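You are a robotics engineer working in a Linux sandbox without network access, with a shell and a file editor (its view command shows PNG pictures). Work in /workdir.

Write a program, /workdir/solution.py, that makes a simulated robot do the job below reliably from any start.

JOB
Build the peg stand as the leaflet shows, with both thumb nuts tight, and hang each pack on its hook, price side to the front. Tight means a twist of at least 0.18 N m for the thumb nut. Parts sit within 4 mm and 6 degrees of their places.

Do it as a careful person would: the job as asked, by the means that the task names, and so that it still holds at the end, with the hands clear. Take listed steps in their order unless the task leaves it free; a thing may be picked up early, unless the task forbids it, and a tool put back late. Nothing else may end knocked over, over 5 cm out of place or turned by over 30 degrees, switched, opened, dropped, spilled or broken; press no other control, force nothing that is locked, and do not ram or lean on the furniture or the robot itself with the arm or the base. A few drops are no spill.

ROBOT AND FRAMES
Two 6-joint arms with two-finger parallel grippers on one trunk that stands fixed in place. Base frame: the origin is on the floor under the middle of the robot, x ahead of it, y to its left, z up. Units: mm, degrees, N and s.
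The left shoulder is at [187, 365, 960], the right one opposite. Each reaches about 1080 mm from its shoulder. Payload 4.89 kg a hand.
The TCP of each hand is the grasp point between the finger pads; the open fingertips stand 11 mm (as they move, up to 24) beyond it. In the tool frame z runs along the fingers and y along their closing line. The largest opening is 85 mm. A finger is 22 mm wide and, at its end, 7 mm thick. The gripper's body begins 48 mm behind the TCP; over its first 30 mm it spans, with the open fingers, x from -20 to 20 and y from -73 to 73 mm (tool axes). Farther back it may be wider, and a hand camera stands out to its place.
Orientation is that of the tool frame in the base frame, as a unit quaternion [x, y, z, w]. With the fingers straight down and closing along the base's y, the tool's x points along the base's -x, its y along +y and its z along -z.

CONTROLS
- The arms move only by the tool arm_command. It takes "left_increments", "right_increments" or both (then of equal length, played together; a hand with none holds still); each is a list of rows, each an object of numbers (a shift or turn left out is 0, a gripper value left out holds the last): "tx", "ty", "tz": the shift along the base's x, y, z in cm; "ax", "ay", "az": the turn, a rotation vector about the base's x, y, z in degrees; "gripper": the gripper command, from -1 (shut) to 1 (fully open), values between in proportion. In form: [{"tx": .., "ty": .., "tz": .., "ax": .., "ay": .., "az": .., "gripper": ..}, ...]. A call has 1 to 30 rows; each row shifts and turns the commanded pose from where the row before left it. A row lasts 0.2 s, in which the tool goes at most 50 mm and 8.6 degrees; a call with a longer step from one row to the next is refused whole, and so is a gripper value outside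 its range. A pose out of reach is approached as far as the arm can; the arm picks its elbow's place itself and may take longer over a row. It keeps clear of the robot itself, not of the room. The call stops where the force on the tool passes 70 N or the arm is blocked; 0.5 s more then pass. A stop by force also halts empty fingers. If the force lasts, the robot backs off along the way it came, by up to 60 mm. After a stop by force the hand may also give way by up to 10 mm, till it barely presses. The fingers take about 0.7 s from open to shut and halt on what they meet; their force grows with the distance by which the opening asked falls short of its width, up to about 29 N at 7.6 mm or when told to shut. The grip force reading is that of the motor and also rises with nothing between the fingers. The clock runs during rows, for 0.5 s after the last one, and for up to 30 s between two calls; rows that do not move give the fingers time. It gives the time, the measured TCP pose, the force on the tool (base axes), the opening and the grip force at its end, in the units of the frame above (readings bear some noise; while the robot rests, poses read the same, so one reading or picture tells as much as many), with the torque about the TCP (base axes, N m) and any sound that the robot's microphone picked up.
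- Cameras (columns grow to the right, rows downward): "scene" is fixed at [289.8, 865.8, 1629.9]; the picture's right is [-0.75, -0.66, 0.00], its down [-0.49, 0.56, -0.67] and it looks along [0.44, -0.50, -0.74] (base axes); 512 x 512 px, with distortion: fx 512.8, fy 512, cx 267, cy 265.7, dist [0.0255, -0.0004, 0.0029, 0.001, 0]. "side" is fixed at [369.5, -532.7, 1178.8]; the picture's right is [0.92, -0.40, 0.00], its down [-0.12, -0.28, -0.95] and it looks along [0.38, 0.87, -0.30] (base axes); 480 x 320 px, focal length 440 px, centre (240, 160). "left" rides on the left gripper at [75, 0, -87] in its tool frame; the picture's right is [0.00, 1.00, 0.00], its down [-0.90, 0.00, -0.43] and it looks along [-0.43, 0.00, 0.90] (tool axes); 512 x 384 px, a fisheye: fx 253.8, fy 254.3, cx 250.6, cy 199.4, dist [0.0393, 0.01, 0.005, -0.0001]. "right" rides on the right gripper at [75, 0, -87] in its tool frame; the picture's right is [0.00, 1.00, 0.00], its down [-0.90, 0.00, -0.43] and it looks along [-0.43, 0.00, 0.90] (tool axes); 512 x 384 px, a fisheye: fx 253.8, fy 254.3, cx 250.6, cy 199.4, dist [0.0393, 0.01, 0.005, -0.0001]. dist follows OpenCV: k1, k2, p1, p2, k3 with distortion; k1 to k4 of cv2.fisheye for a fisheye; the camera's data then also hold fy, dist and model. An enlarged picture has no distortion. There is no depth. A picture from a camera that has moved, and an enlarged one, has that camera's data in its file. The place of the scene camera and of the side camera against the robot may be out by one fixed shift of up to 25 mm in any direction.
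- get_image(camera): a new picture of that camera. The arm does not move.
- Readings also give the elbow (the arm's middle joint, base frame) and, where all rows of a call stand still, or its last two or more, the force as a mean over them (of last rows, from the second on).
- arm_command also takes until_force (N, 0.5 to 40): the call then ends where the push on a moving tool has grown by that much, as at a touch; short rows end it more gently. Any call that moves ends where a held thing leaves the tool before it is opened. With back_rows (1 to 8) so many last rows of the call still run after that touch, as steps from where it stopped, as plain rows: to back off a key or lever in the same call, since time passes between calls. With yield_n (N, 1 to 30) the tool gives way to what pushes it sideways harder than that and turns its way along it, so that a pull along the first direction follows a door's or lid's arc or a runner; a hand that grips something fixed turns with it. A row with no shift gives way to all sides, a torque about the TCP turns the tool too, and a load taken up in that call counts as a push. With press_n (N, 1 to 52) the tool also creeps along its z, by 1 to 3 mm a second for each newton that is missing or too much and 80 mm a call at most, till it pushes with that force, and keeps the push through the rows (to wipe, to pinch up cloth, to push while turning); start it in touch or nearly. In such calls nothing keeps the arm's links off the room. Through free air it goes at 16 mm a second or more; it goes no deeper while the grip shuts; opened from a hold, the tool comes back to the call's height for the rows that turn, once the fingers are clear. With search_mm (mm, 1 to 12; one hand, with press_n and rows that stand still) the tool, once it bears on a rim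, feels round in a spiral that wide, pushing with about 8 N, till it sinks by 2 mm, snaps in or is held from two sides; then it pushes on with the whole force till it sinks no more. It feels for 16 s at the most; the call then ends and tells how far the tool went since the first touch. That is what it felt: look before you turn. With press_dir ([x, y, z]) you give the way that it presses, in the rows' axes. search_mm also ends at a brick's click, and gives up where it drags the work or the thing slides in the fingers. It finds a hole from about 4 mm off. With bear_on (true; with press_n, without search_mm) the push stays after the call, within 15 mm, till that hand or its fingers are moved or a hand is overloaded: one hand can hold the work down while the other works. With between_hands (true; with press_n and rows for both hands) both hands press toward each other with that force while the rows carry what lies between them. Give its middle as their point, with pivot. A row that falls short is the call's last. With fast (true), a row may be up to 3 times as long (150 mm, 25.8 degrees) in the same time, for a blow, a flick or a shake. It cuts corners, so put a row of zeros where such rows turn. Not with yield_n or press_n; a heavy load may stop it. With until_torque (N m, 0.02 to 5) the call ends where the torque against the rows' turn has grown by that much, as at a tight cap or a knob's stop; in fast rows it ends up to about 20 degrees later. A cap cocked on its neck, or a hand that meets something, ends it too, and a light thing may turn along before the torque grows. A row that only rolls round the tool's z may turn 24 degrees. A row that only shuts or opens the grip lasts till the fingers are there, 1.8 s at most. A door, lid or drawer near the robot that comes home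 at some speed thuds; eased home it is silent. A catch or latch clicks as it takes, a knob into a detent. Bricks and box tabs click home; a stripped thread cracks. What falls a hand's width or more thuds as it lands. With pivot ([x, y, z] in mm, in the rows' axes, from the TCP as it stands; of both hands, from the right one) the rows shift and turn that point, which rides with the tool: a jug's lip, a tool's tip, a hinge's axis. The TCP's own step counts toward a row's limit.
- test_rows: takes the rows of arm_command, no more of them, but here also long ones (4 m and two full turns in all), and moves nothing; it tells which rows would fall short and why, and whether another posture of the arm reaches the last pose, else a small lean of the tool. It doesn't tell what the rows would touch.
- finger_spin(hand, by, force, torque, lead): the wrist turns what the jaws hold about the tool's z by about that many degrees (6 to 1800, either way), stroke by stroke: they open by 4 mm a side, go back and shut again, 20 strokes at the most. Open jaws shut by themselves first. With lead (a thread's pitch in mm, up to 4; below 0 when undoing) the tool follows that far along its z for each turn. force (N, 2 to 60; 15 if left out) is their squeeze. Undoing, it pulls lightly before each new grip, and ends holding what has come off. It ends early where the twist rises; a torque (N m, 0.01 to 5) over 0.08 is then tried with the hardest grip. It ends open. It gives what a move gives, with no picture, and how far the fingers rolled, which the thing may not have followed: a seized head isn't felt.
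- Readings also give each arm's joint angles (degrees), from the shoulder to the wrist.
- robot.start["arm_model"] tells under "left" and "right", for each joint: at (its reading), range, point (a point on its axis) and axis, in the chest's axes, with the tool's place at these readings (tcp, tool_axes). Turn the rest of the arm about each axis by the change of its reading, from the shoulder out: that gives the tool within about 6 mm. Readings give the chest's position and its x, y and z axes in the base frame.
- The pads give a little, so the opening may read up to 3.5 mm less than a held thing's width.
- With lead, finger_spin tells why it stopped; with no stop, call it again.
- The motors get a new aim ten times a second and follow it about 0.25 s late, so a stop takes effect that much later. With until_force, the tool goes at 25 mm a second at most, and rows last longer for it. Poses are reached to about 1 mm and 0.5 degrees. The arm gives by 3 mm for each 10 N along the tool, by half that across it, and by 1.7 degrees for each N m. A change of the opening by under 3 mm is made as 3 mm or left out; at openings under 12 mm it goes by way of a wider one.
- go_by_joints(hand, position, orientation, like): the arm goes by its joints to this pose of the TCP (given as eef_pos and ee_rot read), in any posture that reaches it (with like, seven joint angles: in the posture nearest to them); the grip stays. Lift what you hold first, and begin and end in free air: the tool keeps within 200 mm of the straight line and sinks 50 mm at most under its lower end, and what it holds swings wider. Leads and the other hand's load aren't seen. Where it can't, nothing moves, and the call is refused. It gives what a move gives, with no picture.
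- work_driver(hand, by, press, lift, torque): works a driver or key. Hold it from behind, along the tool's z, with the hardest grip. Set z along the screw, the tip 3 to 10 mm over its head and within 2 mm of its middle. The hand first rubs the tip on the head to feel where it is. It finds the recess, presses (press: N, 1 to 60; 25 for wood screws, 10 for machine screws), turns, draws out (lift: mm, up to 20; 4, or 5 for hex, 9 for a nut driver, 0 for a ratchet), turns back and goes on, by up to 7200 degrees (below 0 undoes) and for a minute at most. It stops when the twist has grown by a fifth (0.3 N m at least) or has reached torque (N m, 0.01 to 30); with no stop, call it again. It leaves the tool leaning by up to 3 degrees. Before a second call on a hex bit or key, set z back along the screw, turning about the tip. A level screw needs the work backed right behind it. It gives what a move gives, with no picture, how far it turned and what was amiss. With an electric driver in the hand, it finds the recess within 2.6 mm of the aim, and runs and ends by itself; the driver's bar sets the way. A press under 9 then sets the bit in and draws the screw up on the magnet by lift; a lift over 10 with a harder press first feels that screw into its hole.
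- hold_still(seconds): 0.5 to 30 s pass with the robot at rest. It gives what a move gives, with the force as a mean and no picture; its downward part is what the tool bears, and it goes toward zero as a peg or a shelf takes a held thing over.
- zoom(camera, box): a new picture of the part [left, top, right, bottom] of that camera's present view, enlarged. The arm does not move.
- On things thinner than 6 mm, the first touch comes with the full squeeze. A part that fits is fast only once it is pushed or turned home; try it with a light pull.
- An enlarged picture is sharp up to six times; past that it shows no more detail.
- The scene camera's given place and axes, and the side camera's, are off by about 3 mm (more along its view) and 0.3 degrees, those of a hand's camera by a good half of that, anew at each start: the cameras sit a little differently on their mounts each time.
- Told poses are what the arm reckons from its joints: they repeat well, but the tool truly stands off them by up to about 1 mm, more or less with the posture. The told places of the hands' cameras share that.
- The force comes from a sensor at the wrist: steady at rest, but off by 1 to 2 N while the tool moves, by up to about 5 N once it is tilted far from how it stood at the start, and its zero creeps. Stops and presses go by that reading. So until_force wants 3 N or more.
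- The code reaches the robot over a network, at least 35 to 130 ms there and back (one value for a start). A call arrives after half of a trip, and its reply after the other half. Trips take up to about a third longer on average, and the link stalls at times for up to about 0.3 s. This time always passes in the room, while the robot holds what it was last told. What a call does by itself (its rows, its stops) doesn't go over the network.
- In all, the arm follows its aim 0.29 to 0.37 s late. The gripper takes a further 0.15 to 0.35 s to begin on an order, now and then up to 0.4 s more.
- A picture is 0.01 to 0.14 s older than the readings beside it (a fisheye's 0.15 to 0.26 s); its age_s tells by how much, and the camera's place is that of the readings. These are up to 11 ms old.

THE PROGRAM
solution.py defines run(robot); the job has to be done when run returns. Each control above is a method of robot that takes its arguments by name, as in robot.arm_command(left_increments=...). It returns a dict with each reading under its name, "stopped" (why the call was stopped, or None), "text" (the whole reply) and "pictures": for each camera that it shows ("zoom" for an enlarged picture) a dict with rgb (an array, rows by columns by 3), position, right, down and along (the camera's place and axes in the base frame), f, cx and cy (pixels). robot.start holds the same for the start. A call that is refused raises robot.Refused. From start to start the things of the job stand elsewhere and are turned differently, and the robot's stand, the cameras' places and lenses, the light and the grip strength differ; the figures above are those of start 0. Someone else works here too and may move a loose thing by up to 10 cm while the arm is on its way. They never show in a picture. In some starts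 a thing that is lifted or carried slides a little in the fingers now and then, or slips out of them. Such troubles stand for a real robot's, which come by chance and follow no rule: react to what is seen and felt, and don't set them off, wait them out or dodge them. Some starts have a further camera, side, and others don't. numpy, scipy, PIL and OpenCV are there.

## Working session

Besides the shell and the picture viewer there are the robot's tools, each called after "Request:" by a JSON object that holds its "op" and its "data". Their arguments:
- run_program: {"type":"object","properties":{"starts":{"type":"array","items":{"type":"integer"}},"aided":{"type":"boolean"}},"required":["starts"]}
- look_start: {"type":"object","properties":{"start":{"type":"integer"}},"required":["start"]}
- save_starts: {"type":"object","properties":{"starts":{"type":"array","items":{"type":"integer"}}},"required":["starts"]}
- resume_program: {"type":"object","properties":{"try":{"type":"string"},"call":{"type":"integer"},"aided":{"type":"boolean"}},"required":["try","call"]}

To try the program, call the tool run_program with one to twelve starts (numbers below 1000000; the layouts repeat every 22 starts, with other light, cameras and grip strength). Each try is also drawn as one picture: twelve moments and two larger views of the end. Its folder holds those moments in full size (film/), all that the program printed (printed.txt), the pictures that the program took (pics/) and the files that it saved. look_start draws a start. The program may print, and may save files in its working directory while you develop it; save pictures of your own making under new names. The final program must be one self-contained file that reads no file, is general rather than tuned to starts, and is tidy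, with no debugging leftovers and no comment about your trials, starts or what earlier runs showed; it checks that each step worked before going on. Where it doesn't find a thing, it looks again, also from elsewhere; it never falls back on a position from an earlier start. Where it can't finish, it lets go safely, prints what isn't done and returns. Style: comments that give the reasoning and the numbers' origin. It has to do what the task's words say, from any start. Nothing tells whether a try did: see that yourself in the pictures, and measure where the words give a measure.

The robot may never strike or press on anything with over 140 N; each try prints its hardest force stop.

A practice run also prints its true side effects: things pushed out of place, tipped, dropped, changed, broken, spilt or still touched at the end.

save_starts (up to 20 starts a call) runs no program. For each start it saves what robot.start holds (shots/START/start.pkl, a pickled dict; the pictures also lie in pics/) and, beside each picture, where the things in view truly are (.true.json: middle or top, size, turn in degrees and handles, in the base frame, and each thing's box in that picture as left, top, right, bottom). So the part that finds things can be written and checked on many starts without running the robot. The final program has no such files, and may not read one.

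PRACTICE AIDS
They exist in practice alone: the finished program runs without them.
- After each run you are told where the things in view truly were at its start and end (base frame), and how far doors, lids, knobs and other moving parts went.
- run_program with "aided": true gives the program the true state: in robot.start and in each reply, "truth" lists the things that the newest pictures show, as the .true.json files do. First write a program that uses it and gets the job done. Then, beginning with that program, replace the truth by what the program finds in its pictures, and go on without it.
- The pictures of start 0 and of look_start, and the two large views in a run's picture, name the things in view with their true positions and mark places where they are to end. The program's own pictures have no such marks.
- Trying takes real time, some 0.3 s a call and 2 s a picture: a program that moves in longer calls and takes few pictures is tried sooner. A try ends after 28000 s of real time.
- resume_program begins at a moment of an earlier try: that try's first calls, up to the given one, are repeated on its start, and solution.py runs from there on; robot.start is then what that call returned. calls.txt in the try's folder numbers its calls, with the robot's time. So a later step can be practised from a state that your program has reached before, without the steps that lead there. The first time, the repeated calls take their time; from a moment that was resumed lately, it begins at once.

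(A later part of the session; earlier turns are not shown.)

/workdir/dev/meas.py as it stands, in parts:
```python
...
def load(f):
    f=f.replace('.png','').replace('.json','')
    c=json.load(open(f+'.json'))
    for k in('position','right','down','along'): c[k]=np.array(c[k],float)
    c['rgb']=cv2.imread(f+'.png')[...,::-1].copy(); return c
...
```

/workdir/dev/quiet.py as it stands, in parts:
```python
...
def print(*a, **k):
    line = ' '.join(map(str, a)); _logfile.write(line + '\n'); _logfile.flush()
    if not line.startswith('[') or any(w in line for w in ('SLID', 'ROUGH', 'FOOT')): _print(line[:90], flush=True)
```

Request:
{"op": "run_program", "data": {"starts": [67,72,68,74], "aided": true}}

```text
start 67: the program crashed; ended at 2076 s after 719 calls; force stops 0; side effects: none; picture: runs/034_start67/film.png
truly, at the start (base frame, mm): stand post middle [710.0, 700.0, 854.0], turned -90.0 degrees; stand post middle [710.0, 610.0, 854.0], turned -90.0 degrees; notched rail middle [697.0, 372.0, 761.0], turned 81.0 degrees; display hook middle [861.0, 745.0, 781.0], turned -90.0 degrees; tea infuser pack middle [858.0, 68.0, 805.0], turned -90.0 degrees; display hook middle [861.0, 670.0, 781.0], turned -90.0 degrees; bottle stopper pack middle [899.0, -22.0, 760.0], turned -90.0 degrees; display hook middle [861.0, 595.0, 781.0], turned -90.0 degrees; oil pourer pack middle [897.0, 162.0, 763.0], turned 91.0 degrees; thumb nut middle [707.0, 150.0, 758.0], turned 17.0 degrees; thumb nut middle [715.0, 45.0, 758.0], turned -90.0 degrees; tea towel middle [773.0, -147.0, 780.0], its own corners [[745.0, -114.0, 745.0], [868.0, -192.0, 745.0], [837.0, -108.0, 745.0], [672.0, -121.0, 745.0]], 17% lying open; blue towel tub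 middle [790.0, -165.0, 767.0], turned -90.0 degrees
truly, at the end (base frame, mm): stand post middle [860.0, 240.0, 860.0], turned -92.0 degrees; stand post middle [860.0, 500.0, 860.0], turned -92.0 degrees; notched rail middle [860.0, 370.0, 942.0], turned 90.0 degrees; display hook middle [826.0, 369.0, 943.0], turned -90.0 degrees; tea infuser pack middle [861.0, 68.0, 805.0], turned -90.0 degrees; display hook middle [826.0, 444.0, 943.0], turned -90.0 degrees; bottle stopper pack middle [899.0, -22.0, 760.0], turned -90.0 degrees; display hook middle [729.0, 447.0, 781.0], turned -97.0 degrees; oil pourer pack middle [898.0, 162.0, 763.0], turned 91.0 degrees; thumb nut middle [860.0, 500.0, 964.0], turned -12.0 degrees; thumb nut middle [860.0, 240.0, 964.0], turned -119.0 degrees; tea towel middle [773.0, -147.0, 780.0], its own corners [[745.0, -114.0, 745.0], [868.0, -192.0, 745.0], [837.0, -108.0, 745.0], [672.0, -121.0, 745.0]], 17% lying open; stand foot middle [823.0, 370.0, 769.0], turned -90.0 degrees; blue towel tub middle [790.0, -165.0, 767.0], turned -90.0 degrees
INJECTED drop at [ 778.  369. 1025.]
rail: a move stopped: the held thing left the tool
INJECTED drop at [ 855.  445. 1040.]
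left hook: a move stopped: the held thing left the tool
right hook: the hook is no longer where it was
right hook: no hook is to be seen
right hook: no hook is to be seen
right hook: no hook is to be seen
right hook: the hook is no longer where it was
right hook: no hook is to be seen
Traceback (most recent call last):
  File "solution.py", line 2205, in run
    attempt(job.build)
    ~~~~~~~^^^^^^^^^^^
  File "solution.py", line 2193, in attempt
    step()
    ~~~~^^
  File "solution.py", line 2173, in build
    self.fill(seat)
    ~~~~~~~~~^^^^^^
  File "solution.py", line 2102, in fill
    self.review(other)
    ~~~~~~~~~~~^^^^^^^
  File "solution.py", line 2092, in review
    if not self.check(seat) and not laden:
           ~~~~~~~~~~^^^^^^
  File "solution.py", line 1773, in check
    views = self.inspect(seat.part)
  File "solution.py", line 1730, in inspect
    if self.watch(self.arm, body, poses):
       ~~~~~~~~~~^^^^^^^^^^^^^^^^^^^^^^^
  File "solution.py", line 1587, in watch
    self.travel(pose, arm=arm)
    ~~~~~~~~~~~^^^^^^^^^^^^^^^
  File "solution.py", line 1562, in travel
    arm.travel(goal, self.obstacles(arm), opening)
    ~~~~~~~~~~^^^^^^^^^^^^^^^^^^^^^^^^^^^^^^^^^^^^
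  File "solution.py", line 999, in travel
    return self.move(*stops(route), opening=opening)
           ~~~~~~~~~^^^^^^^^^^^^^^^^^^^^^^^^^^^^^^^^
  File "solution.py", line 871, in move
    reply = self.send(rows[first:first + 30])
  File "solution.py", line 2332, in _send_with_drop
    return _send(self, rows, **options)
  File "solution.py", line 854, in send
    return self.link.call("arm_command", **{f"{self.side}_increments": rows}, **options)
           ~~~~~~~~~~~~~~^^^^^^^^^^^^^^^^^^^^^^^^^^^^^^^^^^^^^^^^^^^^^^^^^^^^^^^^^^^^^^^
  File "solution.py", line 2296, in _call_in_time
    if _time.time() - _T0 > DEV_LIMIT: raise RuntimeError('dev time limit')
                                       ^^^^^^^^^^^^^^^^^^^^^^^^^^^^^^^^^^^^
RuntimeError: dev time limit

start 72: the program ran to its end; ended at 1954 s after 720 calls; force stops 0; side effects: none; picture: runs/034_start72/film.png
truly, at the start (base frame, mm): stand post middle [710.0, 700.0, 854.0], turned -90.0 degrees; stand post middle [710.0, 610.0, 854.0], turned -90.0 degrees; notched rail middle [665.0, 365.0, 761.0], turned -97.0 degrees; display hook middle [861.0, 745.0, 781.0], turned -90.0 degrees; tea infuser pack middle [935.0, 71.0, 760.0], turned -91.0 degrees; display hook middle [861.0, 670.0, 781.0], turned -90.0 degrees; bottle stopper pack middle [852.0, -19.0, 805.0], turned -90.0 degrees; display hook middle [861.0, 595.0, 781.0], turned -90.0 degrees; oil pourer pack middle [858.0, 155.0, 805.0], turned -90.0 degrees; thumb nut middle [699.0, 124.0, 758.0], turned 48.0 degrees; thumb nut middle [707.0, 31.0, 758.0], turned 174.0 degrees; tea towel middle [773.0, -147.0, 780.0], its own corners [[745.0, -114.0, 745.0], [868.0, -192.0, 745.0], [837.0, -108.0, 745.0],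 [672.0, -121.0, 745.0]], 17% lying open; blue towel tub middle [790.0, -165.0, 767.0], turned -90.0 degrees
truly, at the end (base frame, mm): stand post middle [860.0, 240.0, 860.0], turned -92.0 degrees; stand post middle [860.0, 500.0, 860.0], turned -92.0 degrees; notched rail middle [860.0, 370.0, 942.0], turned 90.0 degrees; display hook middle [826.0, 295.0, 943.0], turned -90.0 degrees; tea infuser pack middle [935.0, 71.0, 760.0], turned -91.0 degrees; display hook middle [826.0, 371.0, 943.0], turned -90.0 degrees; bottle stopper pack middle [828.0, 371.0, 886.0], turned -90.0 degrees; display hook middle [826.0, 446.0, 943.0], turned -90.0 degrees; oil pourer pack middle [826.0, 295.0, 886.0], turned -90.0 degrees; thumb nut middle [860.0, 500.0, 964.0], turned 24.0 degrees; thumb nut middle [860.0, 240.0, 964.0], turned 166.0 degrees
INJECTED drop at [666. 365. 822.]
rail: a move stopped: the held thing left the tool
INJECTED drop at [708.  32. 829.]
right thumb nut: a move stopped: the held thing left the tool
orange pack: the hand cannot take the orange pack as it lies
orange pack: the hand cannot take the orange pack as it lies
orange pack: the hand cannot take the orange pack as it lies
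orange pack: the hand cannot take the orange pack as it lies
orange pack: the hand cannot take the orange pack as it lies
orange pack: the hand cannot take the orange pack as it lies
INJECTED drop at [762. 390. 961.]
green pack: a move stopped: the held thing left the tool
[704 1921s] in hand SLID [ 0.3 -1.1  0.3] 0.56 [-0.7  3.3  3.4] 0.73 [758.3 294.  891.4] m
Not done: orange pack

start 68: the program ran to its end; ended at 1932 s after 741 calls; force stops 0; side effects: none; picture: runs/034_start68/film.png
truly, at the start (base frame, mm): stand post middle [710.0, 700.0, 854.0], turned -90.0 degrees; stand post middle [710.0, 610.0, 854.0], turned -90.0 degrees; notched rail middle [731.0, 362.0, 761.0], turned 92.0 degrees; display hook middle [861.0, 745.0, 781.0], turned -90.0 degrees; tea infuser pack middle [855.0, 68.0, 805.0], turned -90.0 degrees; display hook middle [861.0, 670.0, 781.0], turned -90.0 degrees; bottle stopper pack middle [855.0, -19.0, 805.0], turned -90.0 degrees; display hook middle [861.0, 595.0, 781.0], turned -90.0 degrees; oil pourer pack middle [855.0, 155.0, 805.0], turned -90.0 degrees; thumb nut middle [715.0, 130.0, 758.0], turned -90.0 degrees; thumb nut middle [710.0, 64.0, 758.0], turned 40.0 degrees; tea towel middle [773.0, -147.0, 780.0], its own corners [[745.0, -114.0, 745.0], [868.0, -192.0, 745.0], [837.0, -108.0, 745.0], [672.0, -121.0, 745.0]], 17% lying open; blue towel tub middle [790.0, -165.0, 767.0], turned -90.0 degrees
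truly, at the end (base frame, mm): stand post middle [860.0, 240.0, 860.0], turned -92.0 degrees; stand post middle [860.0, 500.0, 860.0], turned -91.0 degrees; notched rail middle [860.0, 370.0, 942.0], turned -90.0 degrees; display hook middle [827.0, 296.0, 943.0], turned -90.0 degrees; tea infuser pack middle [827.0, 445.0, 886.0], turned -90.0 degrees; display hook middle [827.0, 370.0, 943.0], turned -90.0 degrees; bottle stopper pack middle [827.0, 370.0, 886.0], turned -90.0 degrees; display hook middle [827.0, 445.0, 943.0], turned -90.0 degrees; oil pourer pack middle [826.0, 296.0, 886.0], turned -90.0 degrees; thumb nut middle [860.0, 500.0, 964.0], turned -104.0 degrees; thumb nut middle [860.0, 240.0, 964.0], turned 18.0 degrees
INJECTED drop at [859. 500. 989.]
left post: a move stopped: the held thing left the tool
INJECTED drop at [731. 363. 824.]
rail: a move stopped: the held thing left the tool
INJECTED drop at [ 820.  498. 1041.]
right hook: a move stopped: the held thing left the tool
[481 1202s] in hand SLID [-0.3 -1.3 -0.2] 0.48 [-0.8  1.3 -1.6] 0.52 [ 826.5  293.7 1004.9
INJECTED drop at [760. 466. 962.]
orange pack: a move stopped: the held thing left the tool
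INJECTED drop at [759. 395. 964.]
green pack: a move stopped: the held thing left the tool
INJECTED drop at [854. 136. 923.]
blue pack: a move stopped: the held thing left the tool
The stand is built and the packs are hung.

start 74: the program ran to its end; ended at 1967 s after 758 calls; force stops 0; side effects: none; picture: runs/034_start74/film.png
truly, at the start (base frame, mm): stand post middle [710.0, 700.0, 854.0], turned -90.0 degrees; stand post middle [710.0, 610.0, 854.0], turned -90.0 degrees; notched rail middle [625.0, 408.0, 760.0], turned 99.0 degrees; display hook middle [861.0, 745.0, 781.0], turned -90.0 degrees; tea infuser pack middle [855.0, 68.0, 805.0], turned -90.0 degrees; display hook middle [861.0, 670.0, 781.0], turned -90.0 degrees; bottle stopper pack middle [855.0, -19.0, 805.0], turned -90.0 degrees; display hook middle [861.0, 595.0, 781.0], turned -90.0 degrees; oil pourer pack middle [855.0, 155.0, 805.0], turned -90.0 degrees; thumb nut middle [715.0, 130.0, 758.0], turned -90.0 degrees; thumb nut middle [715.0, 45.0, 758.0], turned -90.0 degrees; tea towel middle [773.0, -147.0, 780.0], its own corners [[745.0, -114.0, 745.0], [868.0, -192.0, 745.0], [837.0, -108.0, 745.0], [672.0, -121.0, 745.0]], 17% lying open; blue towel tub middle [790.0, -165.0, 767.0], turned -90.0 degrees; brown work board middle [795.0, 370.0, 764.0], turned -90.0 degrees; stand foot middle [823.0, 370.0, 769.0], turned -90.0 degrees
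truly, at the end (base frame, mm): stand post middle [860.0, 240.0, 860.0], turned -1.0 degrees; stand post middle [860.0, 500.0, 860.0], turned -92.0 degrees; notched rail middle [860.0, 370.0, 942.0], turned -90.0 degrees; display hook middle [826.0, 294.0, 943.0], turned -90.0 degrees; tea infuser pack middle [825.0, 445.0, 886.0], turned -90.0 degrees; display hook middle [826.0, 369.0, 943.0], turned -90.0 degrees; bottle stopper pack middle [826.0, 369.0, 886.0], turned -90.0 degrees; display hook middle [826.0, 445.0, 943.0], turned -90.0 degrees; oil pourer pack middle [826.0, 294.0, 886.0], turned -90.0 degrees; thumb nut middle [860.0, 500.0, 964.0], turned -132.0 degrees; thumb nut middle [859.0, 241.0, 964.0], turned -65.0 degrees
INJECTED drop at [860. 240. 987.]
right post: a move stopped: the held thing left the tool
INJECTED drop at [ 772.  384. 1026.]
rail: a move stopped: the held thing left the tool
INJECTED drop at [ 744.  148. 1023.]
right thumb nut: a move stopped: the held thing left the tool
right thumb nut: the thumb nut is no longer where it was
INJECTED drop at [ 855.  445. 1041.]
left hook: a move stopped: the held thing left the tool
INJECTED drop at [725. 296. 962.]
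orange pack: a move stopped: the held thing left the tool
The stand is built and the packs are hung.
```

```bash
cd /workdir; grep -n -i "orange\|plan\|examined\|stock" runs/034_start72/log.txt | cut -c1-230 | tail -50; ls runs/034_start72 | grep state; python3 - <<'E'
import json,glob
for s in (1,6):
    for f in glob.glob(f'shots/{s}/pics/*scene.true.json'):
        d=json.load(open(f))
        for t in (d if isinstance(d,list) else d.get('things',d)):
            if 'pack' in str(t.get('name','')): print(s,{k:t[k] for k in t if k!='box'})
E
```

```text
318:[555 1453s]    settle orange pack [0.09, 0.12, 0.04, 0.0, 0.09]
319:[555 1453s]    settle orange pack [0.22, 0.22, 0.01, 0.0, 0.24]
320:[555 1453s]    settle orange pack [0.31, 0.75, 0.21, 0.1, 0.23]
321:[555 1453s]    settle orange pack [0.17, 0.13, 0.09, 0.0, 0.15]
322:[555 1453s]    settle orange pack [0.06, 0.19, 0.4, 0.14, 0.1]
323:[555 1453s]    settle orange pack [0.17, 0.13, 0.08, 0.0, 0.16]
324:[555 1453s]    settle orange pack [0.08, 0.11, 0.01, 0.0, 0.11]
325:[555 1453s]    settle orange pack [0.08, 0.11, 0.07, 0.0, 0.08]
326:[555 1453s]    settle orange pack [0.11, 0.11, 0.03, 0.0, 0.16]
327:[555 1453s] examined orange pack [934.8  71.9 761.4] m0.76 s0.79 t90/90 err[-0.2  0.9  1.4]
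328:orange pack: the hand cannot take the orange pack as it lies
331:[574 1507s] stock orange pack STRAY [935.4  71.9 762.8] m0.91 s0.92 t90/90 err[0.4 0.9 2.8]; [894.4  71.2 783.1] m0.50 s0.66 t65/90 err[-40.6   0.2  23.1]; [941.9  44.8 773.9] m0.43 s0.59 t90/90 err[  6.9 -26.2  13.9];
332:[574 1507s] stock green pack  [851.4 -18.4 806.5] m0.78 s0.83 t8/7 err[2.4 0.6 1.5];
333:[574 1507s] stock blue pack  [862.5 156.1 809.4] m0.74 s0.78 t5/7 err[1.5 1.1 4.4];
336:[582 1552s]    settle orange pack [0.74, 0.17, 0.12, 0.24]
337:[582 1552s]    settle orange pack [0.74, 0.74, 0.17, 0.11, 0.24]
338:[582 1552s]    settle orange pack [0.18, 0.18, 0.74, 0.24, 0.08]
339:[582 1552s]    settle orange pack [0.74, 0.74, 0.17, 0.11, 0.24]
340:[582 1552s]    settle orange pack [0.39, 0.39, 0.36, 0.0, 0.21]
341:[582 1552s]    settle orange pack [0.13, 0.18, 0.15, 0.0, 0.18]
342:[582 1552s]    settle orange pack [0.14, 0.45, 0.3, 0.0, 0.22]
343:[582 1552s]    settle orange pack [0.05, 0.17, 0.74, 0.23, 0.1]
344:[582 1552s]    settle orange pack [0.18, 0.14, 0.14, 0.0, 0.13]
345:[582 1552s]    settle orange pack [0.1, 0.1, 0.07, 0.0, 0.14]
346:[582 1552s]    settle orange pack [0.11, 0.1, 0.08, 0.0, 0.14]
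347:[582 1552s]    settle orange pack [0.15, 0.23, 0.01, 0.0, 0.2]
348:[582 1552s]    settle orange pack [0.12, 0.06, 0.04, 0.0, 0.18]
349:[582 1552s]    settle orange pack [0.11, 0.05, 0.08, 0.02, 0.11]
350:[582 1552s]    settle orange pack [0.17, 0.13, 0.09, 0.0, 0.15]
351:[582 1552s]    settle orange pack [0.17, 0.16, 0.08, 0.0, 0.17]
352:[582 1552s]    settle orange pack [0.04, 0.13, 0.28, 0.25, 0.0]
353:[582 1552s]    settle orange pack [0.29, 0.74, 0.17, 0.11, 0.24]
354:[582 1552s]    settle orange pack [0.24, 0.26, 0.02, 0.0, 0.21]
355:[582 1552s] examined orange pack [935.1  72.  760.8] m0.74 s0.78 t90/90 err[0.1 1.  0.8]
356:orange pack: the hand cannot take the orange pack as it lies
359:[601 1606s] stock orange pack STRAY [934.6  72.2 764.8] m0.69 s0.83 t90/90 err[-0.4  1.2  4.8]; [905.5  77.1 785.9] m0.33 s0.59 t72/90 err[-29.5   6.1  25.9];
360:[601 1606s] stock green pack  [850.9 -18.2 808.3] m0.63 s0.75 t8/7 err[1.9 0.8 3.3];
361:[601 1606s] stock blue pack  [863.  156.2 809.2] m0.76 s0.79 t5/7 err[2.  1.2 4.2];
365:[609 1651s] examined green pack [850.1 -17.9 805.6] m0.64 s0.70 t7/7 err[1.1 1.1 0.6]
366:[609 1651s] plan  1 45.04 0 [827.3 371.8 930.3]r[ 0.   0.  -0.1] 
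374:[637 1698s] stock orange pack STRAY [935.3  71.9 763.4] m0.76 s0.85 t90/90 err[0.3 0.9 3.4]; [896.3  74.7 783.5] m0.39 s0.64 t76/90 err[-38.7   3.7  23.5];
375:[637 1698s] stock green pack STRAY [812.4 362.5 769. ] m0.79 s0.79 t90/90 err[0.4 1.5 3. ];
376:[637 1698s] stock blue pack  [862.9 156.1 809.2] m0.74 s0.78 t5/7 err[1.9 1.1 4.2];
398:[645 1742s] examined green pack [812.2 361.8 767.2] m0.81 s0.83 t90/90 err[0.2 0.8 1.2]
399:[645 1742s] plan stopover 74 135.08 102.50 [741.5 330.9 760.5]r[-0. 90.  0.] 
421:[659 1800s] examined green pack [699.3 331.5 761.4] m0.80 s0.82 t90/90 err[0.3 0.5 1.4]
422:[659 1800s] plan  82 102.44 0 [827.2 371.9 930.4]r[ 0.   0.  -0.1] 
435:[693 1899s] examined blue pack [862.3 156.  805.7] m0.59 s0.62 t6/7 err[1.3 1.  0.7]
436:[693 1899s] plan  55 55.00 0 [826.8 296.1 930.5]r[ 0.   0.  -0.1] 
446:Not done: orange pack
state0051.pkl
state0079.pkl
state0106.pkl
state0120.pkl
state0174.pkl
state0242.pkl
state0264.pkl
state0358.pkl
state0389.pkl
state0416.pkl
state0443.pkl
state0448.pkl
state0475.pkl
state0502.pkl
state0529.pkl
state0556.pkl
state0583.pkl
state0619.pkl
state0685.pkl
state0719.pkl
1 {'name': 'tea infuser pack', 'centre': [858.0, 68.0, 805.0], 'size': [56.0, 22.0, 112.0], 'yaw': -90.0, 'tilt': 3, 'foot_top_z': [748.0, 861.0]}
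1 {'name': 'bottle stopper pack', 'centre': [899.0, -22.0, 760.0], 'size': [56.0, 22.0, 112.0], 'yaw': -90.0, 'tilt': 92, 'foot_top_z': [747.0, 774.0]}
1 {'name': 'oil pourer pack', 'centre': [897.0, 162.0, 763.0], 'size': [56.0, 22.0, 112.0], 'yaw': 91.0, 'tilt': 104, 'foot_top_z': [739.0, 787.0]}
6 {'name': 'tea infuser pack', 'centre': [935.0, 71.0, 760.0], 'size': [56.0, 22.0, 112.0], 'yaw': -91.0, 'tilt': 90, 'foot_top_z': [749.0, 771.0]}
6 {'name': 'bottle stopper pack', 'centre': [852.0, -19.0, 805.0], 'size': [56.0, 22.0, 112.0], 'yaw': -90.0, 'tilt': 3, 'foot_top_z': [748.0, 861.0]}
6 {'name': 'oil pourer pack', 'centre': [858.0, 155.0, 805.0], 'size': [56.0, 22.0, 112.0], 'yaw': -90.0, 'tilt': 3, 'foot_top_z': [748.0, 861.0]}
```

View /workdir/runs/034_start72/film.png

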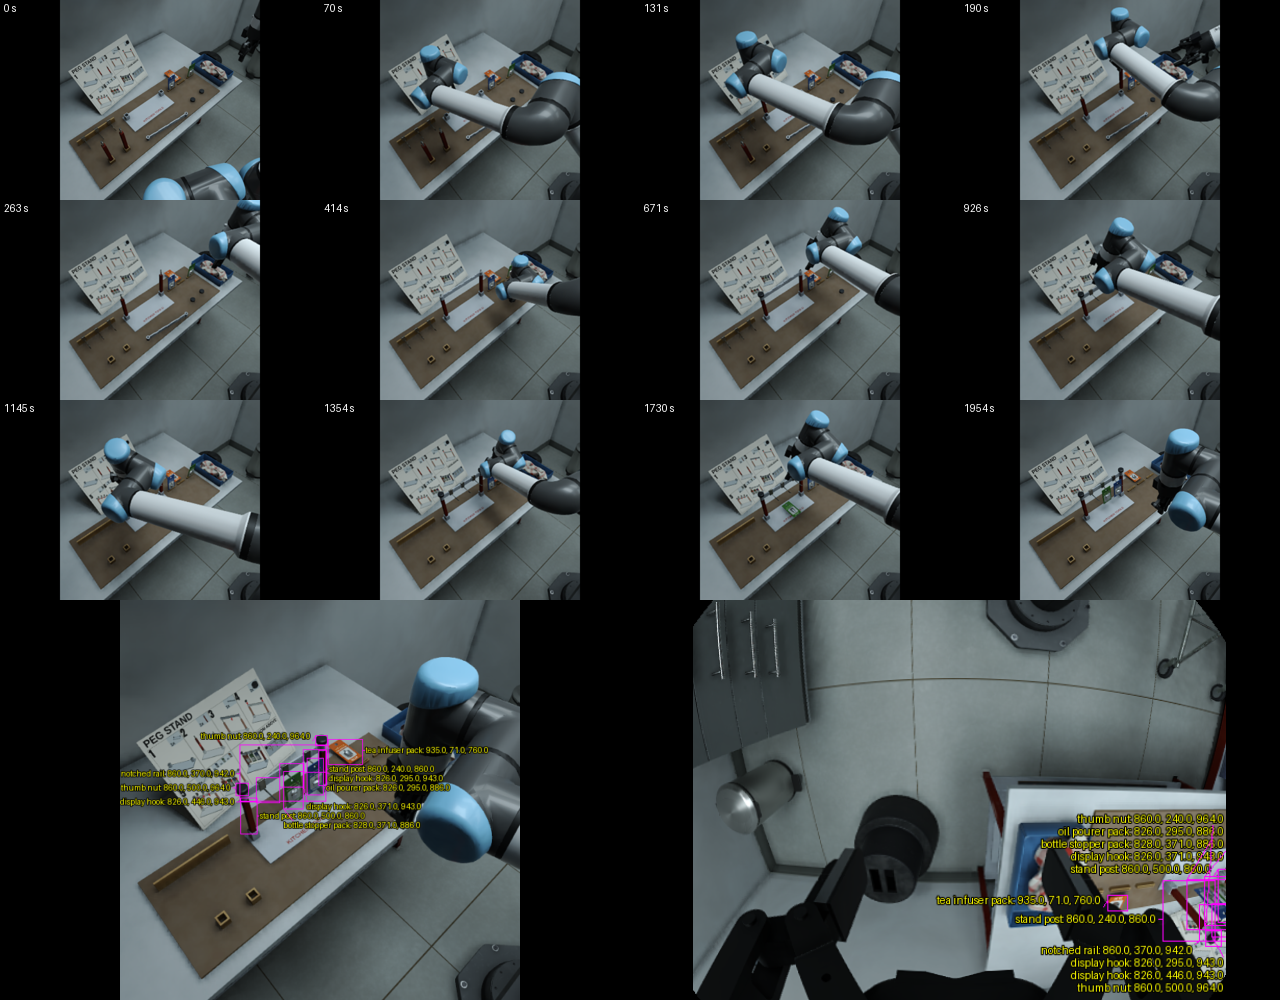

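```bash
cd /workdir; cat dev/t27.py; echo ------; cat dev/t19.py; echo -----; cat dev/kin.py | head -120; grep -n "orange\|plan" runs/032_start50/log.txt | cut -c1-200 | tail -12
```

```text
import sys
exec(open('/workdir/dev/kin.py').read().split("if __name__")[0])
def from_state(f):
    st=pickle.load(open(f,'rb')); j=world(int(f.split("start")[1].split("/")[0])%22); K={k.name:k for k in SUPPLY}
    j.foot.pose=st['foot']
    j.loose={K[n]:[Body(K[n].shape,p) for p,m in bs] for n,bs in st['loose'].items()}
    for s in j.seats:
        p,s.done=st['seats'][s.name][:2]; s.part=None if p is None else Body(s.kind.shape,p)
    return j
if __name__=='__main__':
  for f in sys.argv[1:]:
    j=from_state(f); seat=j.seats[-1]; names=['table','foot']+[s.name for s in j.seats if s.part]
    obs=[Body(TABLE,j.foot.pose),*j.stand()]
    print(f,[ (s.name,show(s.part.pose)) for s in j.seats if s.part and s.name in('right post','right thumb nut','right hook','green pack')])
    for gi,g in enumerate(GRASPS[PACK]):
        if g.cost>50: continue
        for tw in (np.eye(4),turn(Z,180)):
            *way,tool=[p@tw@g.pose for p in seat.way_in()]
            gaps=j.arm.room_at([tool@BACK,tool,*way[::-1]],obs,g.opening)
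            print(gi,'cost',g.cost,'twin' if tw[0,0]<0 else '    ','cam',axis_of(tool,0).round(1),{n:round(float(v),1) for n,v in zip(names,gaps) if v<6})
------
import sys
exec(open('/workdir/dev/kin.py').read().split("if __name__")[0])
st=pickle.load(open(sys.argv[1],'rb'))
j=world(int(sys.argv[1].split("start")[1].split("/")[0])%22); K={k.name:k for k in SUPPLY}
j.loose={K[n]:[Body(K[n].shape,p) for p,m in bs] for n,bs in st['loose'].items()}
for s in j.seats:
    p,s.done=st['seats'][s.name][:2]; s.part=None if p is None else Body(s.kind.shape,p)
seat=j.next_seat(); j.strays.add(seat.kind)
print(seat.name, attempt_seat(j,seat))
-----
# kinematic stand-in for the robot: checks planning and routes without vision
exec(open('/workdir/dev/tools.py').read())
import time
def trace(e):
    if not isinstance(e,Trouble): raise e
def checkpoint(j): pass
def fallen(s): return ''
LOG=[]
def log(*a):
    if a[0]=='plan': LOG.append(f"{a[1][:4]}g{a[2]}/{a[3]:.0f}{a[6]}")
class Fake:
    class Refused(Exception): pass
    def __init__(s,n):
        s.start={k:v for k,v in pickle.load(open(f'/workdir/shots/{n}/start.pkl','rb')).items() if k!='pictures'}; s.r=dict(s.start); s.job=None; s.rows=0
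    def arm_command(s,**kw):
        for arm in (s.job.arm,s.job.helper):
            rows=kw.get(arm.side+'_increments')
            if not rows: continue
            pose,j=arm.pose,arm.joints
            for r in rows:
                g=lambda *k:np.array([r.get(x,0) for x in k]); p=place(pose)+10*g('tx','ty','tz'); pose=turn(g('ax','ay','az'))@pose; pose[:3,3]=p
                j=arm.chain.solve(pose,j); s.rows+=1
                assert j is not None
                if 'gripper' in r: s.r[arm.side+'_width']=max((r['gripper']+1)*42.5, arm.grasp.width if arm.grasp else 0)
            J=np.array(s.r[arm.side+'_joint angles'],float); J[arm.chain.used]=j
            s.r.update({arm.side+'_eef_pos':place(pose),arm.side+'_ee_rot':Rotation.from_matrix(pose[:3,:3]).as_quat(),arm.side+'_joint angles':J})
        return dict(s.r,stopped=None)
Arm.look=lambda *a:None
def fit(*a,**k): return 1
class KJob(Job):
    def survey(s): return []
    def locate(s,seat):
        b=s.loose[seat.kind][0] if seat.kind in s.strays else min(s.loose[seat.kind],key=lambda b:distance(b.pose,seat.where()))
        s.loose[seat.kind].remove(b); s.loose[seat.kind].insert(0,b); return b,s.inspect(b)
    def check(s,seat): s.inspect(seat.part); seat.stale=False; seat.part=jiggle(Body(seat.part.shape,seat.where() if seat.holds(seat.part) and seat.kind is not NUTS else seat.part.pose)); return True
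    def measure_load(s,m): return []
    def call_helper(s):
        poses=[s.foot.pose@vantage((-30,0,150),az,p,a) for a,p,az in itertools.product((400,480),(55,40),(45,70))]
        if not s.watch(s.helper,s.arm.held,poses): raise Trouble('no helper place')
        LOG.append('h%d'%np.argmin([distance(p,s.helper.pose) for p in poses]))
    def lower_into(s,seat,way):
        s.travel(s.holding_at(way[0])); s.call_helper(); s.arm.move(s.holding_at(way[-1]))
    def set_down(s,way): s.travel(s.holding_at(way[0])); s.arm.move(s.holding_at(way[-1]))
    def tighten(s,seat): seat.part.pose=raised(seat.where(),-NUT_TRAVEL)
NOISE=np.random.default_rng(os.getpid())
def jiggle(b,k=float(os.environ.get('K',0))):
    m=shift(b.middle); b.pose=m@shift(NOISE.normal(0,.6*k,3))@turn(NOISE.normal(0,.6*k,3)*min(1,60/b.shape.radius))@inverse(m)@b.pose; return b
def world(n,upto=0):
    f=Fake(n); j=f.job=KJob(f); j.foot=Body(FOOT,shift(860,370,749)); j.seats=plan_stand(j.foot,('orange','green','blue'))
    B=lambda k,*p:jiggle(Body(k.shape,shift(*p)))
    j.loose={POSTS:[B(POSTS,710,610,749),B(POSTS,710,700,749)],RAILS:[B(RAILS,690,420,749)],NUTS:[B(NUTS,715,130,749),B(NUTS,715,45,749)],
      HOOKS:[B(HOOKS,895,y,789) for y in (595,670,745)],**{PACKS[c]:[B(PACKS[c],855,y,849)] for c,y in (('blue',155),('orange',68),('green',-19))}}
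    for s in j.seats[:upto]:
        s.part=jiggle(Body(s.kind.shape,raised(s.where(),-NUT_TRAVEL*(s.kind is NUTS)))); s.done=True; j.loose[s.kind].pop(0)
    j.park(j.helper); j.park(j.arm)
    return j
def attempt_seat(j,seat):
    LOG.clear(); t=time.time()
    try: j.fill(seat); r='ok'
    except Trouble as e: r='FAIL '+str(e)
    return f"{r} {' '.join(LOG)} {time.time()-t:.0f}s"
if __name__=='__main__':
    if sys.argv[1]=='nominal':
        for n in sys.argv[2:]:
            j=world(n); print(n,*[attempt_seat(j,s)+' |' for s in j.seats],flush=True)
    else:   # seat indices, count, seed
        rng=np.random.default_rng(int(sys.argv[3]))
        for i in range(int(sys.argv[2])):
            k=int(rng.choice([int(v) for v in sys.argv[1].split(',')])); j=world(rng.integers(12),k); seat=j.seats[k]; kind=seat.kind
            rests_={POST:rests(POST,X),RAIL:rests(RAIL,Z,-Z,X),NUT:rests(NUT,Z,-Z,-Z,X),HOOK:HOOKS.rests[1:],PACK:rests(PACK,-X,X,-X,X,Y,-Y)}[kind.shape]
            src=j.loose[kind].pop(0)
            for _ in range(999):
                ri=rng.integers(len(rests_)); p=place(src.pose)+rng.uniform(0,1)*(place(seat.where())-place(src.pose))+rng.normal(0,50,3)-(30,0,0)
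                if len(sys.argv)>4: p=rng.uniform((850,220,0),(935,540,0))
                pose=shift(*p[:2],749)@turn(Z,rng.uniform(0,360))@rests_[ri]
                if j.foot.gap(apply(pose,kind.shape.skin),1)<0.5: pose=raised(pose,6.2)
                if 640<p[0]<940 and all(o.gap(apply(pose,kind.shape.skin),1)>0.1 for o in j.bodies()): break
            j.loose[kind].insert(0,Body(kind.shape,pose)); j.strays.add(kind)
            print(i,seat.name,'rest',ri,p[:2].astype(int),'z',axis_of(pose,2).round(1),attempt_seat(j,seat),flush=True)
207:[414 1008s]    settle orange pack [0.15, 0.15, 0.05, 0.08, 0.19]
208:[414 1008s]    settle orange pack [0.2, 0.15, 0.08, 0.04, 0.25]
209:[414 1008s]    settle orange pack [0.03, 0.03, 0.0, 0.0, 0.06]
210:[414 1008s]    settle orange pack [0.04, 0.04, 0.01, 0.0, 0.1]
211:[414 1008s]    settle orange pack [0.04, 0.05, 0.01, 0.0, 0.11]
212:[414 1008s]    settle orange pack [0.08, 0.08, 0.2, 0.25, 0.06]
213:[414 1008s] examined orange pack [695.9 330.2 760.4] m0.76 s0.80 t90/90 err[-1.1  0.2  0.4]
214:[414 1008s] plan  82 102.45 0 [826.  445.4 929.3]r[0. 0. 0.] 
221:[440 1089s]    settle orange pack [0.6, 0.31, 0.02, 0.31]
222:[440 1089s] check orange pack True [ 1.2 -0.   0.5 -0.1  0.1 -0. ] [827.1 445.3 885.8] m0.60 s0.69 t0/0 err[ 0.1  0.3 -0.2]
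226:[444 1098s] plan  0 45.02 0 [825.8 370.2 929.4]r[0. 0. 0.] 
238:[474 1159s] plan  55 54.77 0 [826.1 294.7 929.5]r[0. 0. 0.] 
```

```bash
cd /workdir; grep -n -v "settle" runs/034_start67/log.txt | cut -c1-260 | sed -n '/right hook/,$p' | head -10; echo ...; grep -n -v "settle" runs/034_start67/log.txt | cut -c1-300 | tail -75
```

```text
250:right hook: the hook is no longer where it was
251:[448 1115s] recover [876.9 765.5 839.5]r[ 20.  132.8 -61. ] 16.80 False [([826, 369, 943], -90.0, 2), ([826, 444, 943], -90.0, 2), ([729, 447, 781], -97.0, 33)]
252:[448 1115s] checkpoint
253:[466 1138s] stock orange pack  [862.6  67.5 806.6] m0.79 s0.81 t5/7 err[ 1.6 -0.5  1.6];
254:[466 1138s] stock green pack STRAY [899.  -23.  761.3] m0.92 s0.93 t93/92 err[-0.  -1.   1.3];
255:[466 1138s] stock blue pack STRAY [897.7 161.9 764.3] m0.88 s0.90 t103/103 err[-0.3 -0.1  1.3]; [986.9 162.1 756.4] m0.40 s0.41 t90/103 err[88.9  0.1 -6.6]; [672.6 -70.6 805.3] m0.29 s0.35 t0/7 err[-188.4 -138.6    0.3];
256:[466 1138s] stock hook STRAY [713.1 626.8 776.5] m0.36 s0.46 t89/33 err[-15.9 179.8  -4.5]; [857.5 -35.7 759.7] m0.30 s0.34 t89/2 err[  31.5 -404.7 -183.3]; [665.3 804.5 757.7] m0.26 s0.36 t171/33 err[-63.7 357.5 -23.3]; [896.1 588.7 799. ] m0.25 s0.38 t0/
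258:[470 1174s] check rail True [  0.2   0.2   0.3  -0.5   0.3 179.8] [859.6 370.  942.3] m0.59 s0.70 t0/0 err[-0.4 -0.   0.3]
272:[474 1182s] examined hook [715.2 615.8 776.1] m0.06 s0.23 t89/33 err[-13.8 168.8  -4.9]
273:[492 1218s] stock orange pack  [860.6  67.2 809.7] m0.78 s0.79 t5/7 err[-0.4 -0.8  4.7];
...
256:[466 1138s] stock hook STRAY [713.1 626.8 776.5] m0.36 s0.46 t89/33 err[-15.9 179.8  -4.5]; [857.5 -35.7 759.7] m0.30 s0.34 t89/2 err[  31.5 -404.7 -183.3]; [665.3 804.5 757.7] m0.26 s0.36 t171/33 err[-63.7 357.5 -23.3]; [896.1 588.7 799. ] m0.25 s0.38 t0/2 err[  70.1  144.7 -144. ];
258:[470 1174s] check rail True [  0.2   0.2   0.3  -0.5   0.3 179.8] [859.6 370.  942.3] m0.59 s0.70 t0/0 err[-0.4 -0.   0.3]
272:[474 1182s] examined hook [715.2 615.8 776.1] m0.06 s0.23 t89/33 err[-13.8 168.8  -4.9]
273:[492 1218s] stock orange pack  [860.6  67.2 809.7] m0.78 s0.79 t5/7 err[-0.4 -0.8  4.7];
274:[492 1218s] stock green pack STRAY [898.4 -23.4 763.1] m0.85 s0.86 t93/92 err[-0.6 -1.4  3.1];
275:[492 1218s] stock blue pack STRAY [897.  161.3 765.9] m0.84 s0.86 t104/103 err[-1.  -0.7  2.9]; [ 837.3 -103.   790.9] m0.36 s0.61 t35/92 err[-61.7 -81.   30.9]; [679.6 -99.  794.3] m0.31 s0.72 t147/92 err[-219.4  -77.    34.3]; [ 768.3 -105.7  786.6] m0.26 s0.54 t147/92 err[-130.7  -83.7   26.6
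276:[492 1218s] stock hook STRAY [694.6 778.4 756.6] m0.27 s0.28 t163/33 err[-34.4 331.4 -24.4]; [709.9 613.  797.9] m0.27 s0.41 t91/33 err[-19.1 166.   16.9];
290:[496 1256s] examined hook [701.8 769.9 749.6] m0.09 s0.10 t164/33 err[-27.2 322.9 -31.4]
304:[500 1278s] examined hook [661.1 608.5 754.4] m0.26 s0.28 t90/33 err[-67.9 161.5 -26.6]
305:right hook: no hook is to be seen
306:[501 1294s] recover [692.9 627.6 919.8]r[ 53.2 146.8 -12. ] 85.00 False [([826, 369, 943], -90.0, 2), ([826, 444, 943], -90.0, 2), ([729, 447, 781], -97.0, 33)]
307:[501 1294s] checkpoint
308:[519 1314s] stock orange pack  [862.3  67.3 807.5] m0.80 s0.81 t4/7 err[ 1.3 -0.7  2.5];
309:[519 1314s] stock green pack STRAY [898.7 -23.2 762.3] m0.89 s0.90 t93/92 err[-0.3 -1.2  2.3];
310:[519 1314s] stock blue pack STRAY [897.5 161.5 765.1] m0.87 s0.88 t103/103 err[-0.5 -0.5  2.1]; [921.2 109.6 784.4] m0.30 s0.46 t107/103 err[ 23.2 -52.4  21.4]; [828.2 -98.4 794.8] m0.28 s0.53 t29/92 err[-70.8 -76.4  34.8];
311:[519 1314s] stock hook STRAY [713.9 628.  781.9] m0.35 s0.41 t90/33 err[-15.1 181.    0.9]; [854.1 -34.  761.3] m0.25 s0.36 t108/2 err[  28.1 -403.  -181.7];
313:[523 1350s] check rail True [ -0.1  -0.1   1.1  -0.6   0.3 179.9] [859.3 369.7 943.1] m0.61 s0.73 t0/0 err[-0.7 -0.3  1.1]
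327:[527 1358s] examined hook [712.6 615.6 780.6] m0.07 s0.22 t90/33 err[-16.4 168.6  -0.4]
328:[545 1393s] stock orange pack  [862.8  67.5 806.5] m0.79 s0.80 t5/7 err[ 1.8 -0.5  1.5];
329:[545 1393s] stock green pack STRAY [898.7 -22.9 762.2] m0.92 s0.93 t93/92 err[-0.3 -0.9  2.2];
330:[545 1393s] stock blue pack STRAY [897.8 161.8 764.4] m0.88 s0.89 t103/103 err[-0.2 -0.2  1.4]; [986.8 161.7 758. ] m0.39 s0.40 t92/103 err[88.8 -0.3 -5. ];
331:[545 1393s] stock hook STRAY [865.1 -37.2 755.2] m0.30 s0.37 t157/2 err[  39.1 -406.2 -187.8];
345:[549 1430s] examined hook [869.7 -87.8 763.3] m0.32 s0.41 t16/2 err[  43.7 -456.8 -179.7]
346:right hook: no hook is to be seen
347:[550 1446s] recover [846.5 -22.1 876.2]r[ 53.2 146.7 -11.5] 85.00 False [([826, 369, 943], -90.0, 2), ([826, 444, 943], -90.0, 2), ([729, 447, 781], -97.0, 33)]
348:[550 1446s] checkpoint
349:[568 1468s] stock orange pack  [861.3  66.9 808.9] m0.75 s0.77 t5/7 err[ 0.3 -1.1  3.9];
350:[568 1468s] stock green pack STRAY [898.5 -23.6 763. ] m0.85 s0.86 t93/92 err[-0.5 -1.6  3. ];
351:[568 1468s] stock blue pack STRAY [897.3 161.1 765.4] m0.86 s0.88 t103/103 err[-0.7 -0.9  2.4]; [842.6 -98.4 796.4] m0.43 s0.63 t34/92 err[-56.4 -76.4  36.4];
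352:[568 1468s] stock hook STRAY [584.7 639.4 779.1] m0.45 s0.46 t1/33 err[-144.3  192.4   -1.9]; [588.3 434.2 775.5] m0.33 s0.43 t15/33 err[-140.7  -12.8   -5.5]; [887.4 -91.4 745.9] m0.31 s0.32 t164/2 err[  61.4 -460.4 -197.1]; [697.  -89.9 767.3] m0.27 s0.36 t37/2 err[-129.  -458.9 -175.7];
354:[572 1505s] check rail True [  0.    0.1   0.9  -0.7   0.3 179.8] [859.4 369.9 942.9] m0.60 s0.72 t0/0 err[-0.6 -0.1  0.9]
368:[576 1513s] examined hook [610.4 670.6 781.2] m0.27 s0.42 t27/33 err[-118.6  223.6    0.2]
369:[594 1553s] stock orange pack  [863.   67.3 806.4] m0.81 s0.81 t4/7 err[ 2.  -0.7  1.4];
370:[594 1553s] stock green pack STRAY [899.6 -23.5 760.9] m0.89 s0.90 t92/92 err[ 0.6 -1.5  0.9];
371:[594 1553s] stock blue pack STRAY [897.5 161.5 765.3] m0.87 s0.89 t104/103 err[-0.5 -0.5  2.3]; [ 891.5 -163.   782.6] m0.32 s0.52 t104/92 err[  -7.5 -141.    22.6]; [ 710.6 -111.3  771.6] m0.28 s0.69 t64/92 err[-188.4  -89.3   11.6];
372:[594 1553s] stock hook STRAY [991.2 246.6 779.9] m0.50 s0.50 t91/2 err[ 165.2 -122.4 -163.1]; [714.1 627.5 781.2] m0.35 s0.40 t89/33 err[-14.9 180.5   0.2]; [587.3 436.3 777.3] m0.33 s0.33 t15/33 err[-141.7  -10.7   -3.7]; [881.9 -86.3 750.5] m0.32 s0.32 t164/2 err[  55.9 -455.3 -192.5];
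386:[598 1591s] examined hook [959.  246.4 755.4] m0.40 s0.41 t19/2 err[ 133.  -122.6 -187.6]
400:[602 1656s] examined hook [958.7 245.8 754.6] m0.30 s0.31 t19/2 err[ 132.7 -123.2 -188.4]
414:[606 1696s] examined hook [715.6 627.  776.9] m0.08 s0.15 t89/33 err[-13.4 180.   -4.1]
428:[610 1717s] examined hook [524.5 420.4 759. ] m0.34 s0.38 t95/33 err[-204.5  -26.6  -22. ]
442:[614 1741s] examined hook [875.9 -85.3 753.8] m0.14 s0.17 t164/2 err[  49.9 -454.3 -189.2]
443:right hook: no hook is to be seen
444:[615 1759s] recover [864.4 -71.8 871.8]r[ 53.2 146.8 -12. ] 85.00 False [([826, 369, 943], -90.0, 2), ([826, 444, 943], -90.0, 2), ([729, 447, 781], -97.0, 33)]
445:[615 1759s] checkpoint
446:[633 1780s] stock orange pack  [862.4  67.5 807.1] m0.78 s0.80 t5/7 err[ 1.4 -0.5  2.1];
447:[633 1780s] stock green pack STRAY [898.9 -22.9 761.6] m0.92 s0.93 t93/92 err[-0.1 -0.9  1.6];
448:[633 1780s] stock blue pack STRAY [897.9 161.9 764.3] m0.87 s0.90 t103/103 err[-0.1 -0.1  1.3]; [ 707.3 -114.3  764.9] m0.36 s0.61 t68/92 err[-191.7  -92.3    4.9]; [ 845.3 -114.4  787.9] m0.32 s0.55 t109/92 err[-53.7 -92.4  27.9]; [ 899.7 -130.6  782.8] m0.29 s0.68 t77/92 err[   0.7 -108.6   22
449:[633 1780s] stock hook STRAY [585.4  91.  774.2] m0.44 s0.45 t0/33 err[-143.6 -356.    -6.8]; [851.4 -39.1 748.5] m0.28 s0.34 t163/2 err[  25.4 -408.1 -194.5]; [891.7 764.6 773.5] m0.27 s0.35 t30/33 err[162.7 317.6  -7.5]; [663.6 803.4 748.2] m0.26 s0.36 t90/33 err[-65.4 356.4 -32.8]; [896.3 588
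451:[637 1816s] check rail True [  0.   -0.1   0.8  -0.8   0.3 179.9] [859.3 369.7 942.8] m0.60 s0.72 t1/0 err[-0.7 -0.3  0.8]
465:[641 1824s] examined hook [577.4  82.7 767.3] m0.40 s0.41 t25/33 err[-151.6 -364.3  -13.7]
466:[641 1824s] plan  1 28.84 0 [859.4 294.7 950.5]r[ 0.  0. -0.] 
467:[643 1844s] hover 0.06 [577.4  81.9 767.4] m0.00 s0.28 t25/33 err[-151.6 -365.1  -13.6]
468:right hook: the hook is no longer where it was
469:[644 1846s] recover [536.9  65.6 857.7]r[  2.4 155.3 -10. ] 16.80 False [([826, 369, 943], -90.0, 2), ([826, 444, 943], -90.0, 2), ([729, 447, 781], -97.0, 33)]
470:[644 1846s] checkpoint
471:[662 1868s] stock orange pack  [860.7  67.3 809.6] m0.77 s0.78 t5/7 err[-0.3 -0.7  4.6];
472:[662 1868s] stock green pack STRAY [898.5 -23.3 763.1] m0.85 s0.86 t93/92 err[-0.5 -1.3  3.1];
473:[662 1868s] stock blue pack STRAY [897.3 161.3 765.6] m0.85 s0.87 t104/103 err[-0.7 -0.7  2.6]; [ 847.5 -102.7  790.9] m0.37 s0.58 t35/92 err[-51.5 -80.7  30.9]; [ 690.1 -103.6  787.3] m0.26 s0.70 t37/92 err[-208.9  -81.6   27.3];
474:[662 1868s] stock hook STRAY [885.4 -85.8 770.8] m0.30 s0.30 t0/2 err[  59.4 -454.8 -172.2]; [851.4 -37.5 749.8] m0.29 s0.36 t153/2 err[  25.4 -406.5 -193.2]; [669.8 777.4 759.2] m0.28 s0.28 t164/33 err[-59.2 330.4 -21.8]; [ 691.5 -108.4  761.3] m0.26 s0.51 t90/2 err[-134.5 -477.4 -181.7];
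476:[666 1904s] check rail True [  0.1  -0.1   1.   -0.8   0.3 179.9] [859.4 369.7 942.9] m0.60 s0.72 t1/0 err[-0.6 -0.3  0.9]
490:[670 1912s] examined hook [ 850.9 -165.6  757.4] m0.31 s0.37 t6/2 err[  24.9 -534.6 -185.6]
491:[688 1952s] stock orange pack  [862.6  67.3 807.2] m0.80 s0.81 t4/7 err[ 1.6 -0.7  2.2];
492:[688 1952s] stock green pack STRAY [899.3 -23.4 761.6] m0.90 s0.91 t93/92 err[ 0.3 -1.4  1.6];
493:[688 1952s] stock blue pack STRAY [897.4 161.5 765.2] m0.86 s0.89 t104/103 err[-0.6 -0.5  2.2]; [ 750.8 -111.7  771.6] m0.39 s0.63 t68/92 err[-148.2  -89.7   11.6]; [ 891.2 -161.6  786.6] m0.33 s0.54 t105/92 err[  -7.8 -139.6   26.6]; [ 719.9 -118.4  759.9] m0.27 s0.72 t89/92 err[-179.1  -96.4  
494:[688 1952s] stock hook STRAY [902.8 777.6 754.8] m0.35 s0.37 t87/33 err[173.8 330.6 -26.2]; [713.9 627.7 782.8] m0.35 s0.39 t89/33 err[-15.1 180.7   1.8]; [862.  -37.4 753.8] m0.34 s0.41 t92/2 err[  36.  -406.4 -189.2];
508:[692 1991s] examined hook [902.8 771.3 744.1] m0.14 s0.14 t87/33 err[173.8 324.3 -36.9]
522:[696 2012s] examined hook [712.4 616.7 781.2] m0.08 s0.26 t90/33 err[-16.6 169.7   0.2]
536:[700 2035s] examined hook [866.5 -32.8 754.9] m0.14 s0.20 t92/2 err[  40.5 -401.8 -188.1]
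537:right hook: no hook is to be seen
538:[701 2055s] recover [810.7 -18.8 865.2]r[ 24.3 138.2  -9.1] 85.00 False [([826, 369, 943], -90.0, 2), ([826, 444, 943], -90.0, 2), ([729, 447, 781], -97.0, 33)]
539:[701 2055s] checkpoint
540:[719 2076s] stock orange pack  [862.4  67.4 807. ] m0.79 s0.81 t5/7 err[ 1.4 -0.6  2. ];
541:[719 2076s] stock green pack STRAY [898.7 -23.  761.8] m0.92 s0.93 t93/92 err[-0.3 -1.   1.8]; [852.9 -36.1 806. ] m0.26 s0.45 t70/92 err[-46.1 -14.1  46. ];
542:[719 2076s] stock blue pack STRAY [897.6 161.8 764.5] m0.88 s0.90 t103/103 err[-0.4 -0.2  1.5]; [987.  161.5 756.8] m0.39 s0.40 t91/103 err[89.  -0.5 -6.2]; [672.7 -71.2 803.9] m0.31 s0.37 t1/7 err[-188.3 -139.2   -1.1];
543:[719 2076s] stock hook STRAY [894.2 768.1 767.1] m0.32 s0.37 t30/33 err[165.2 321.1 -13.9];
```

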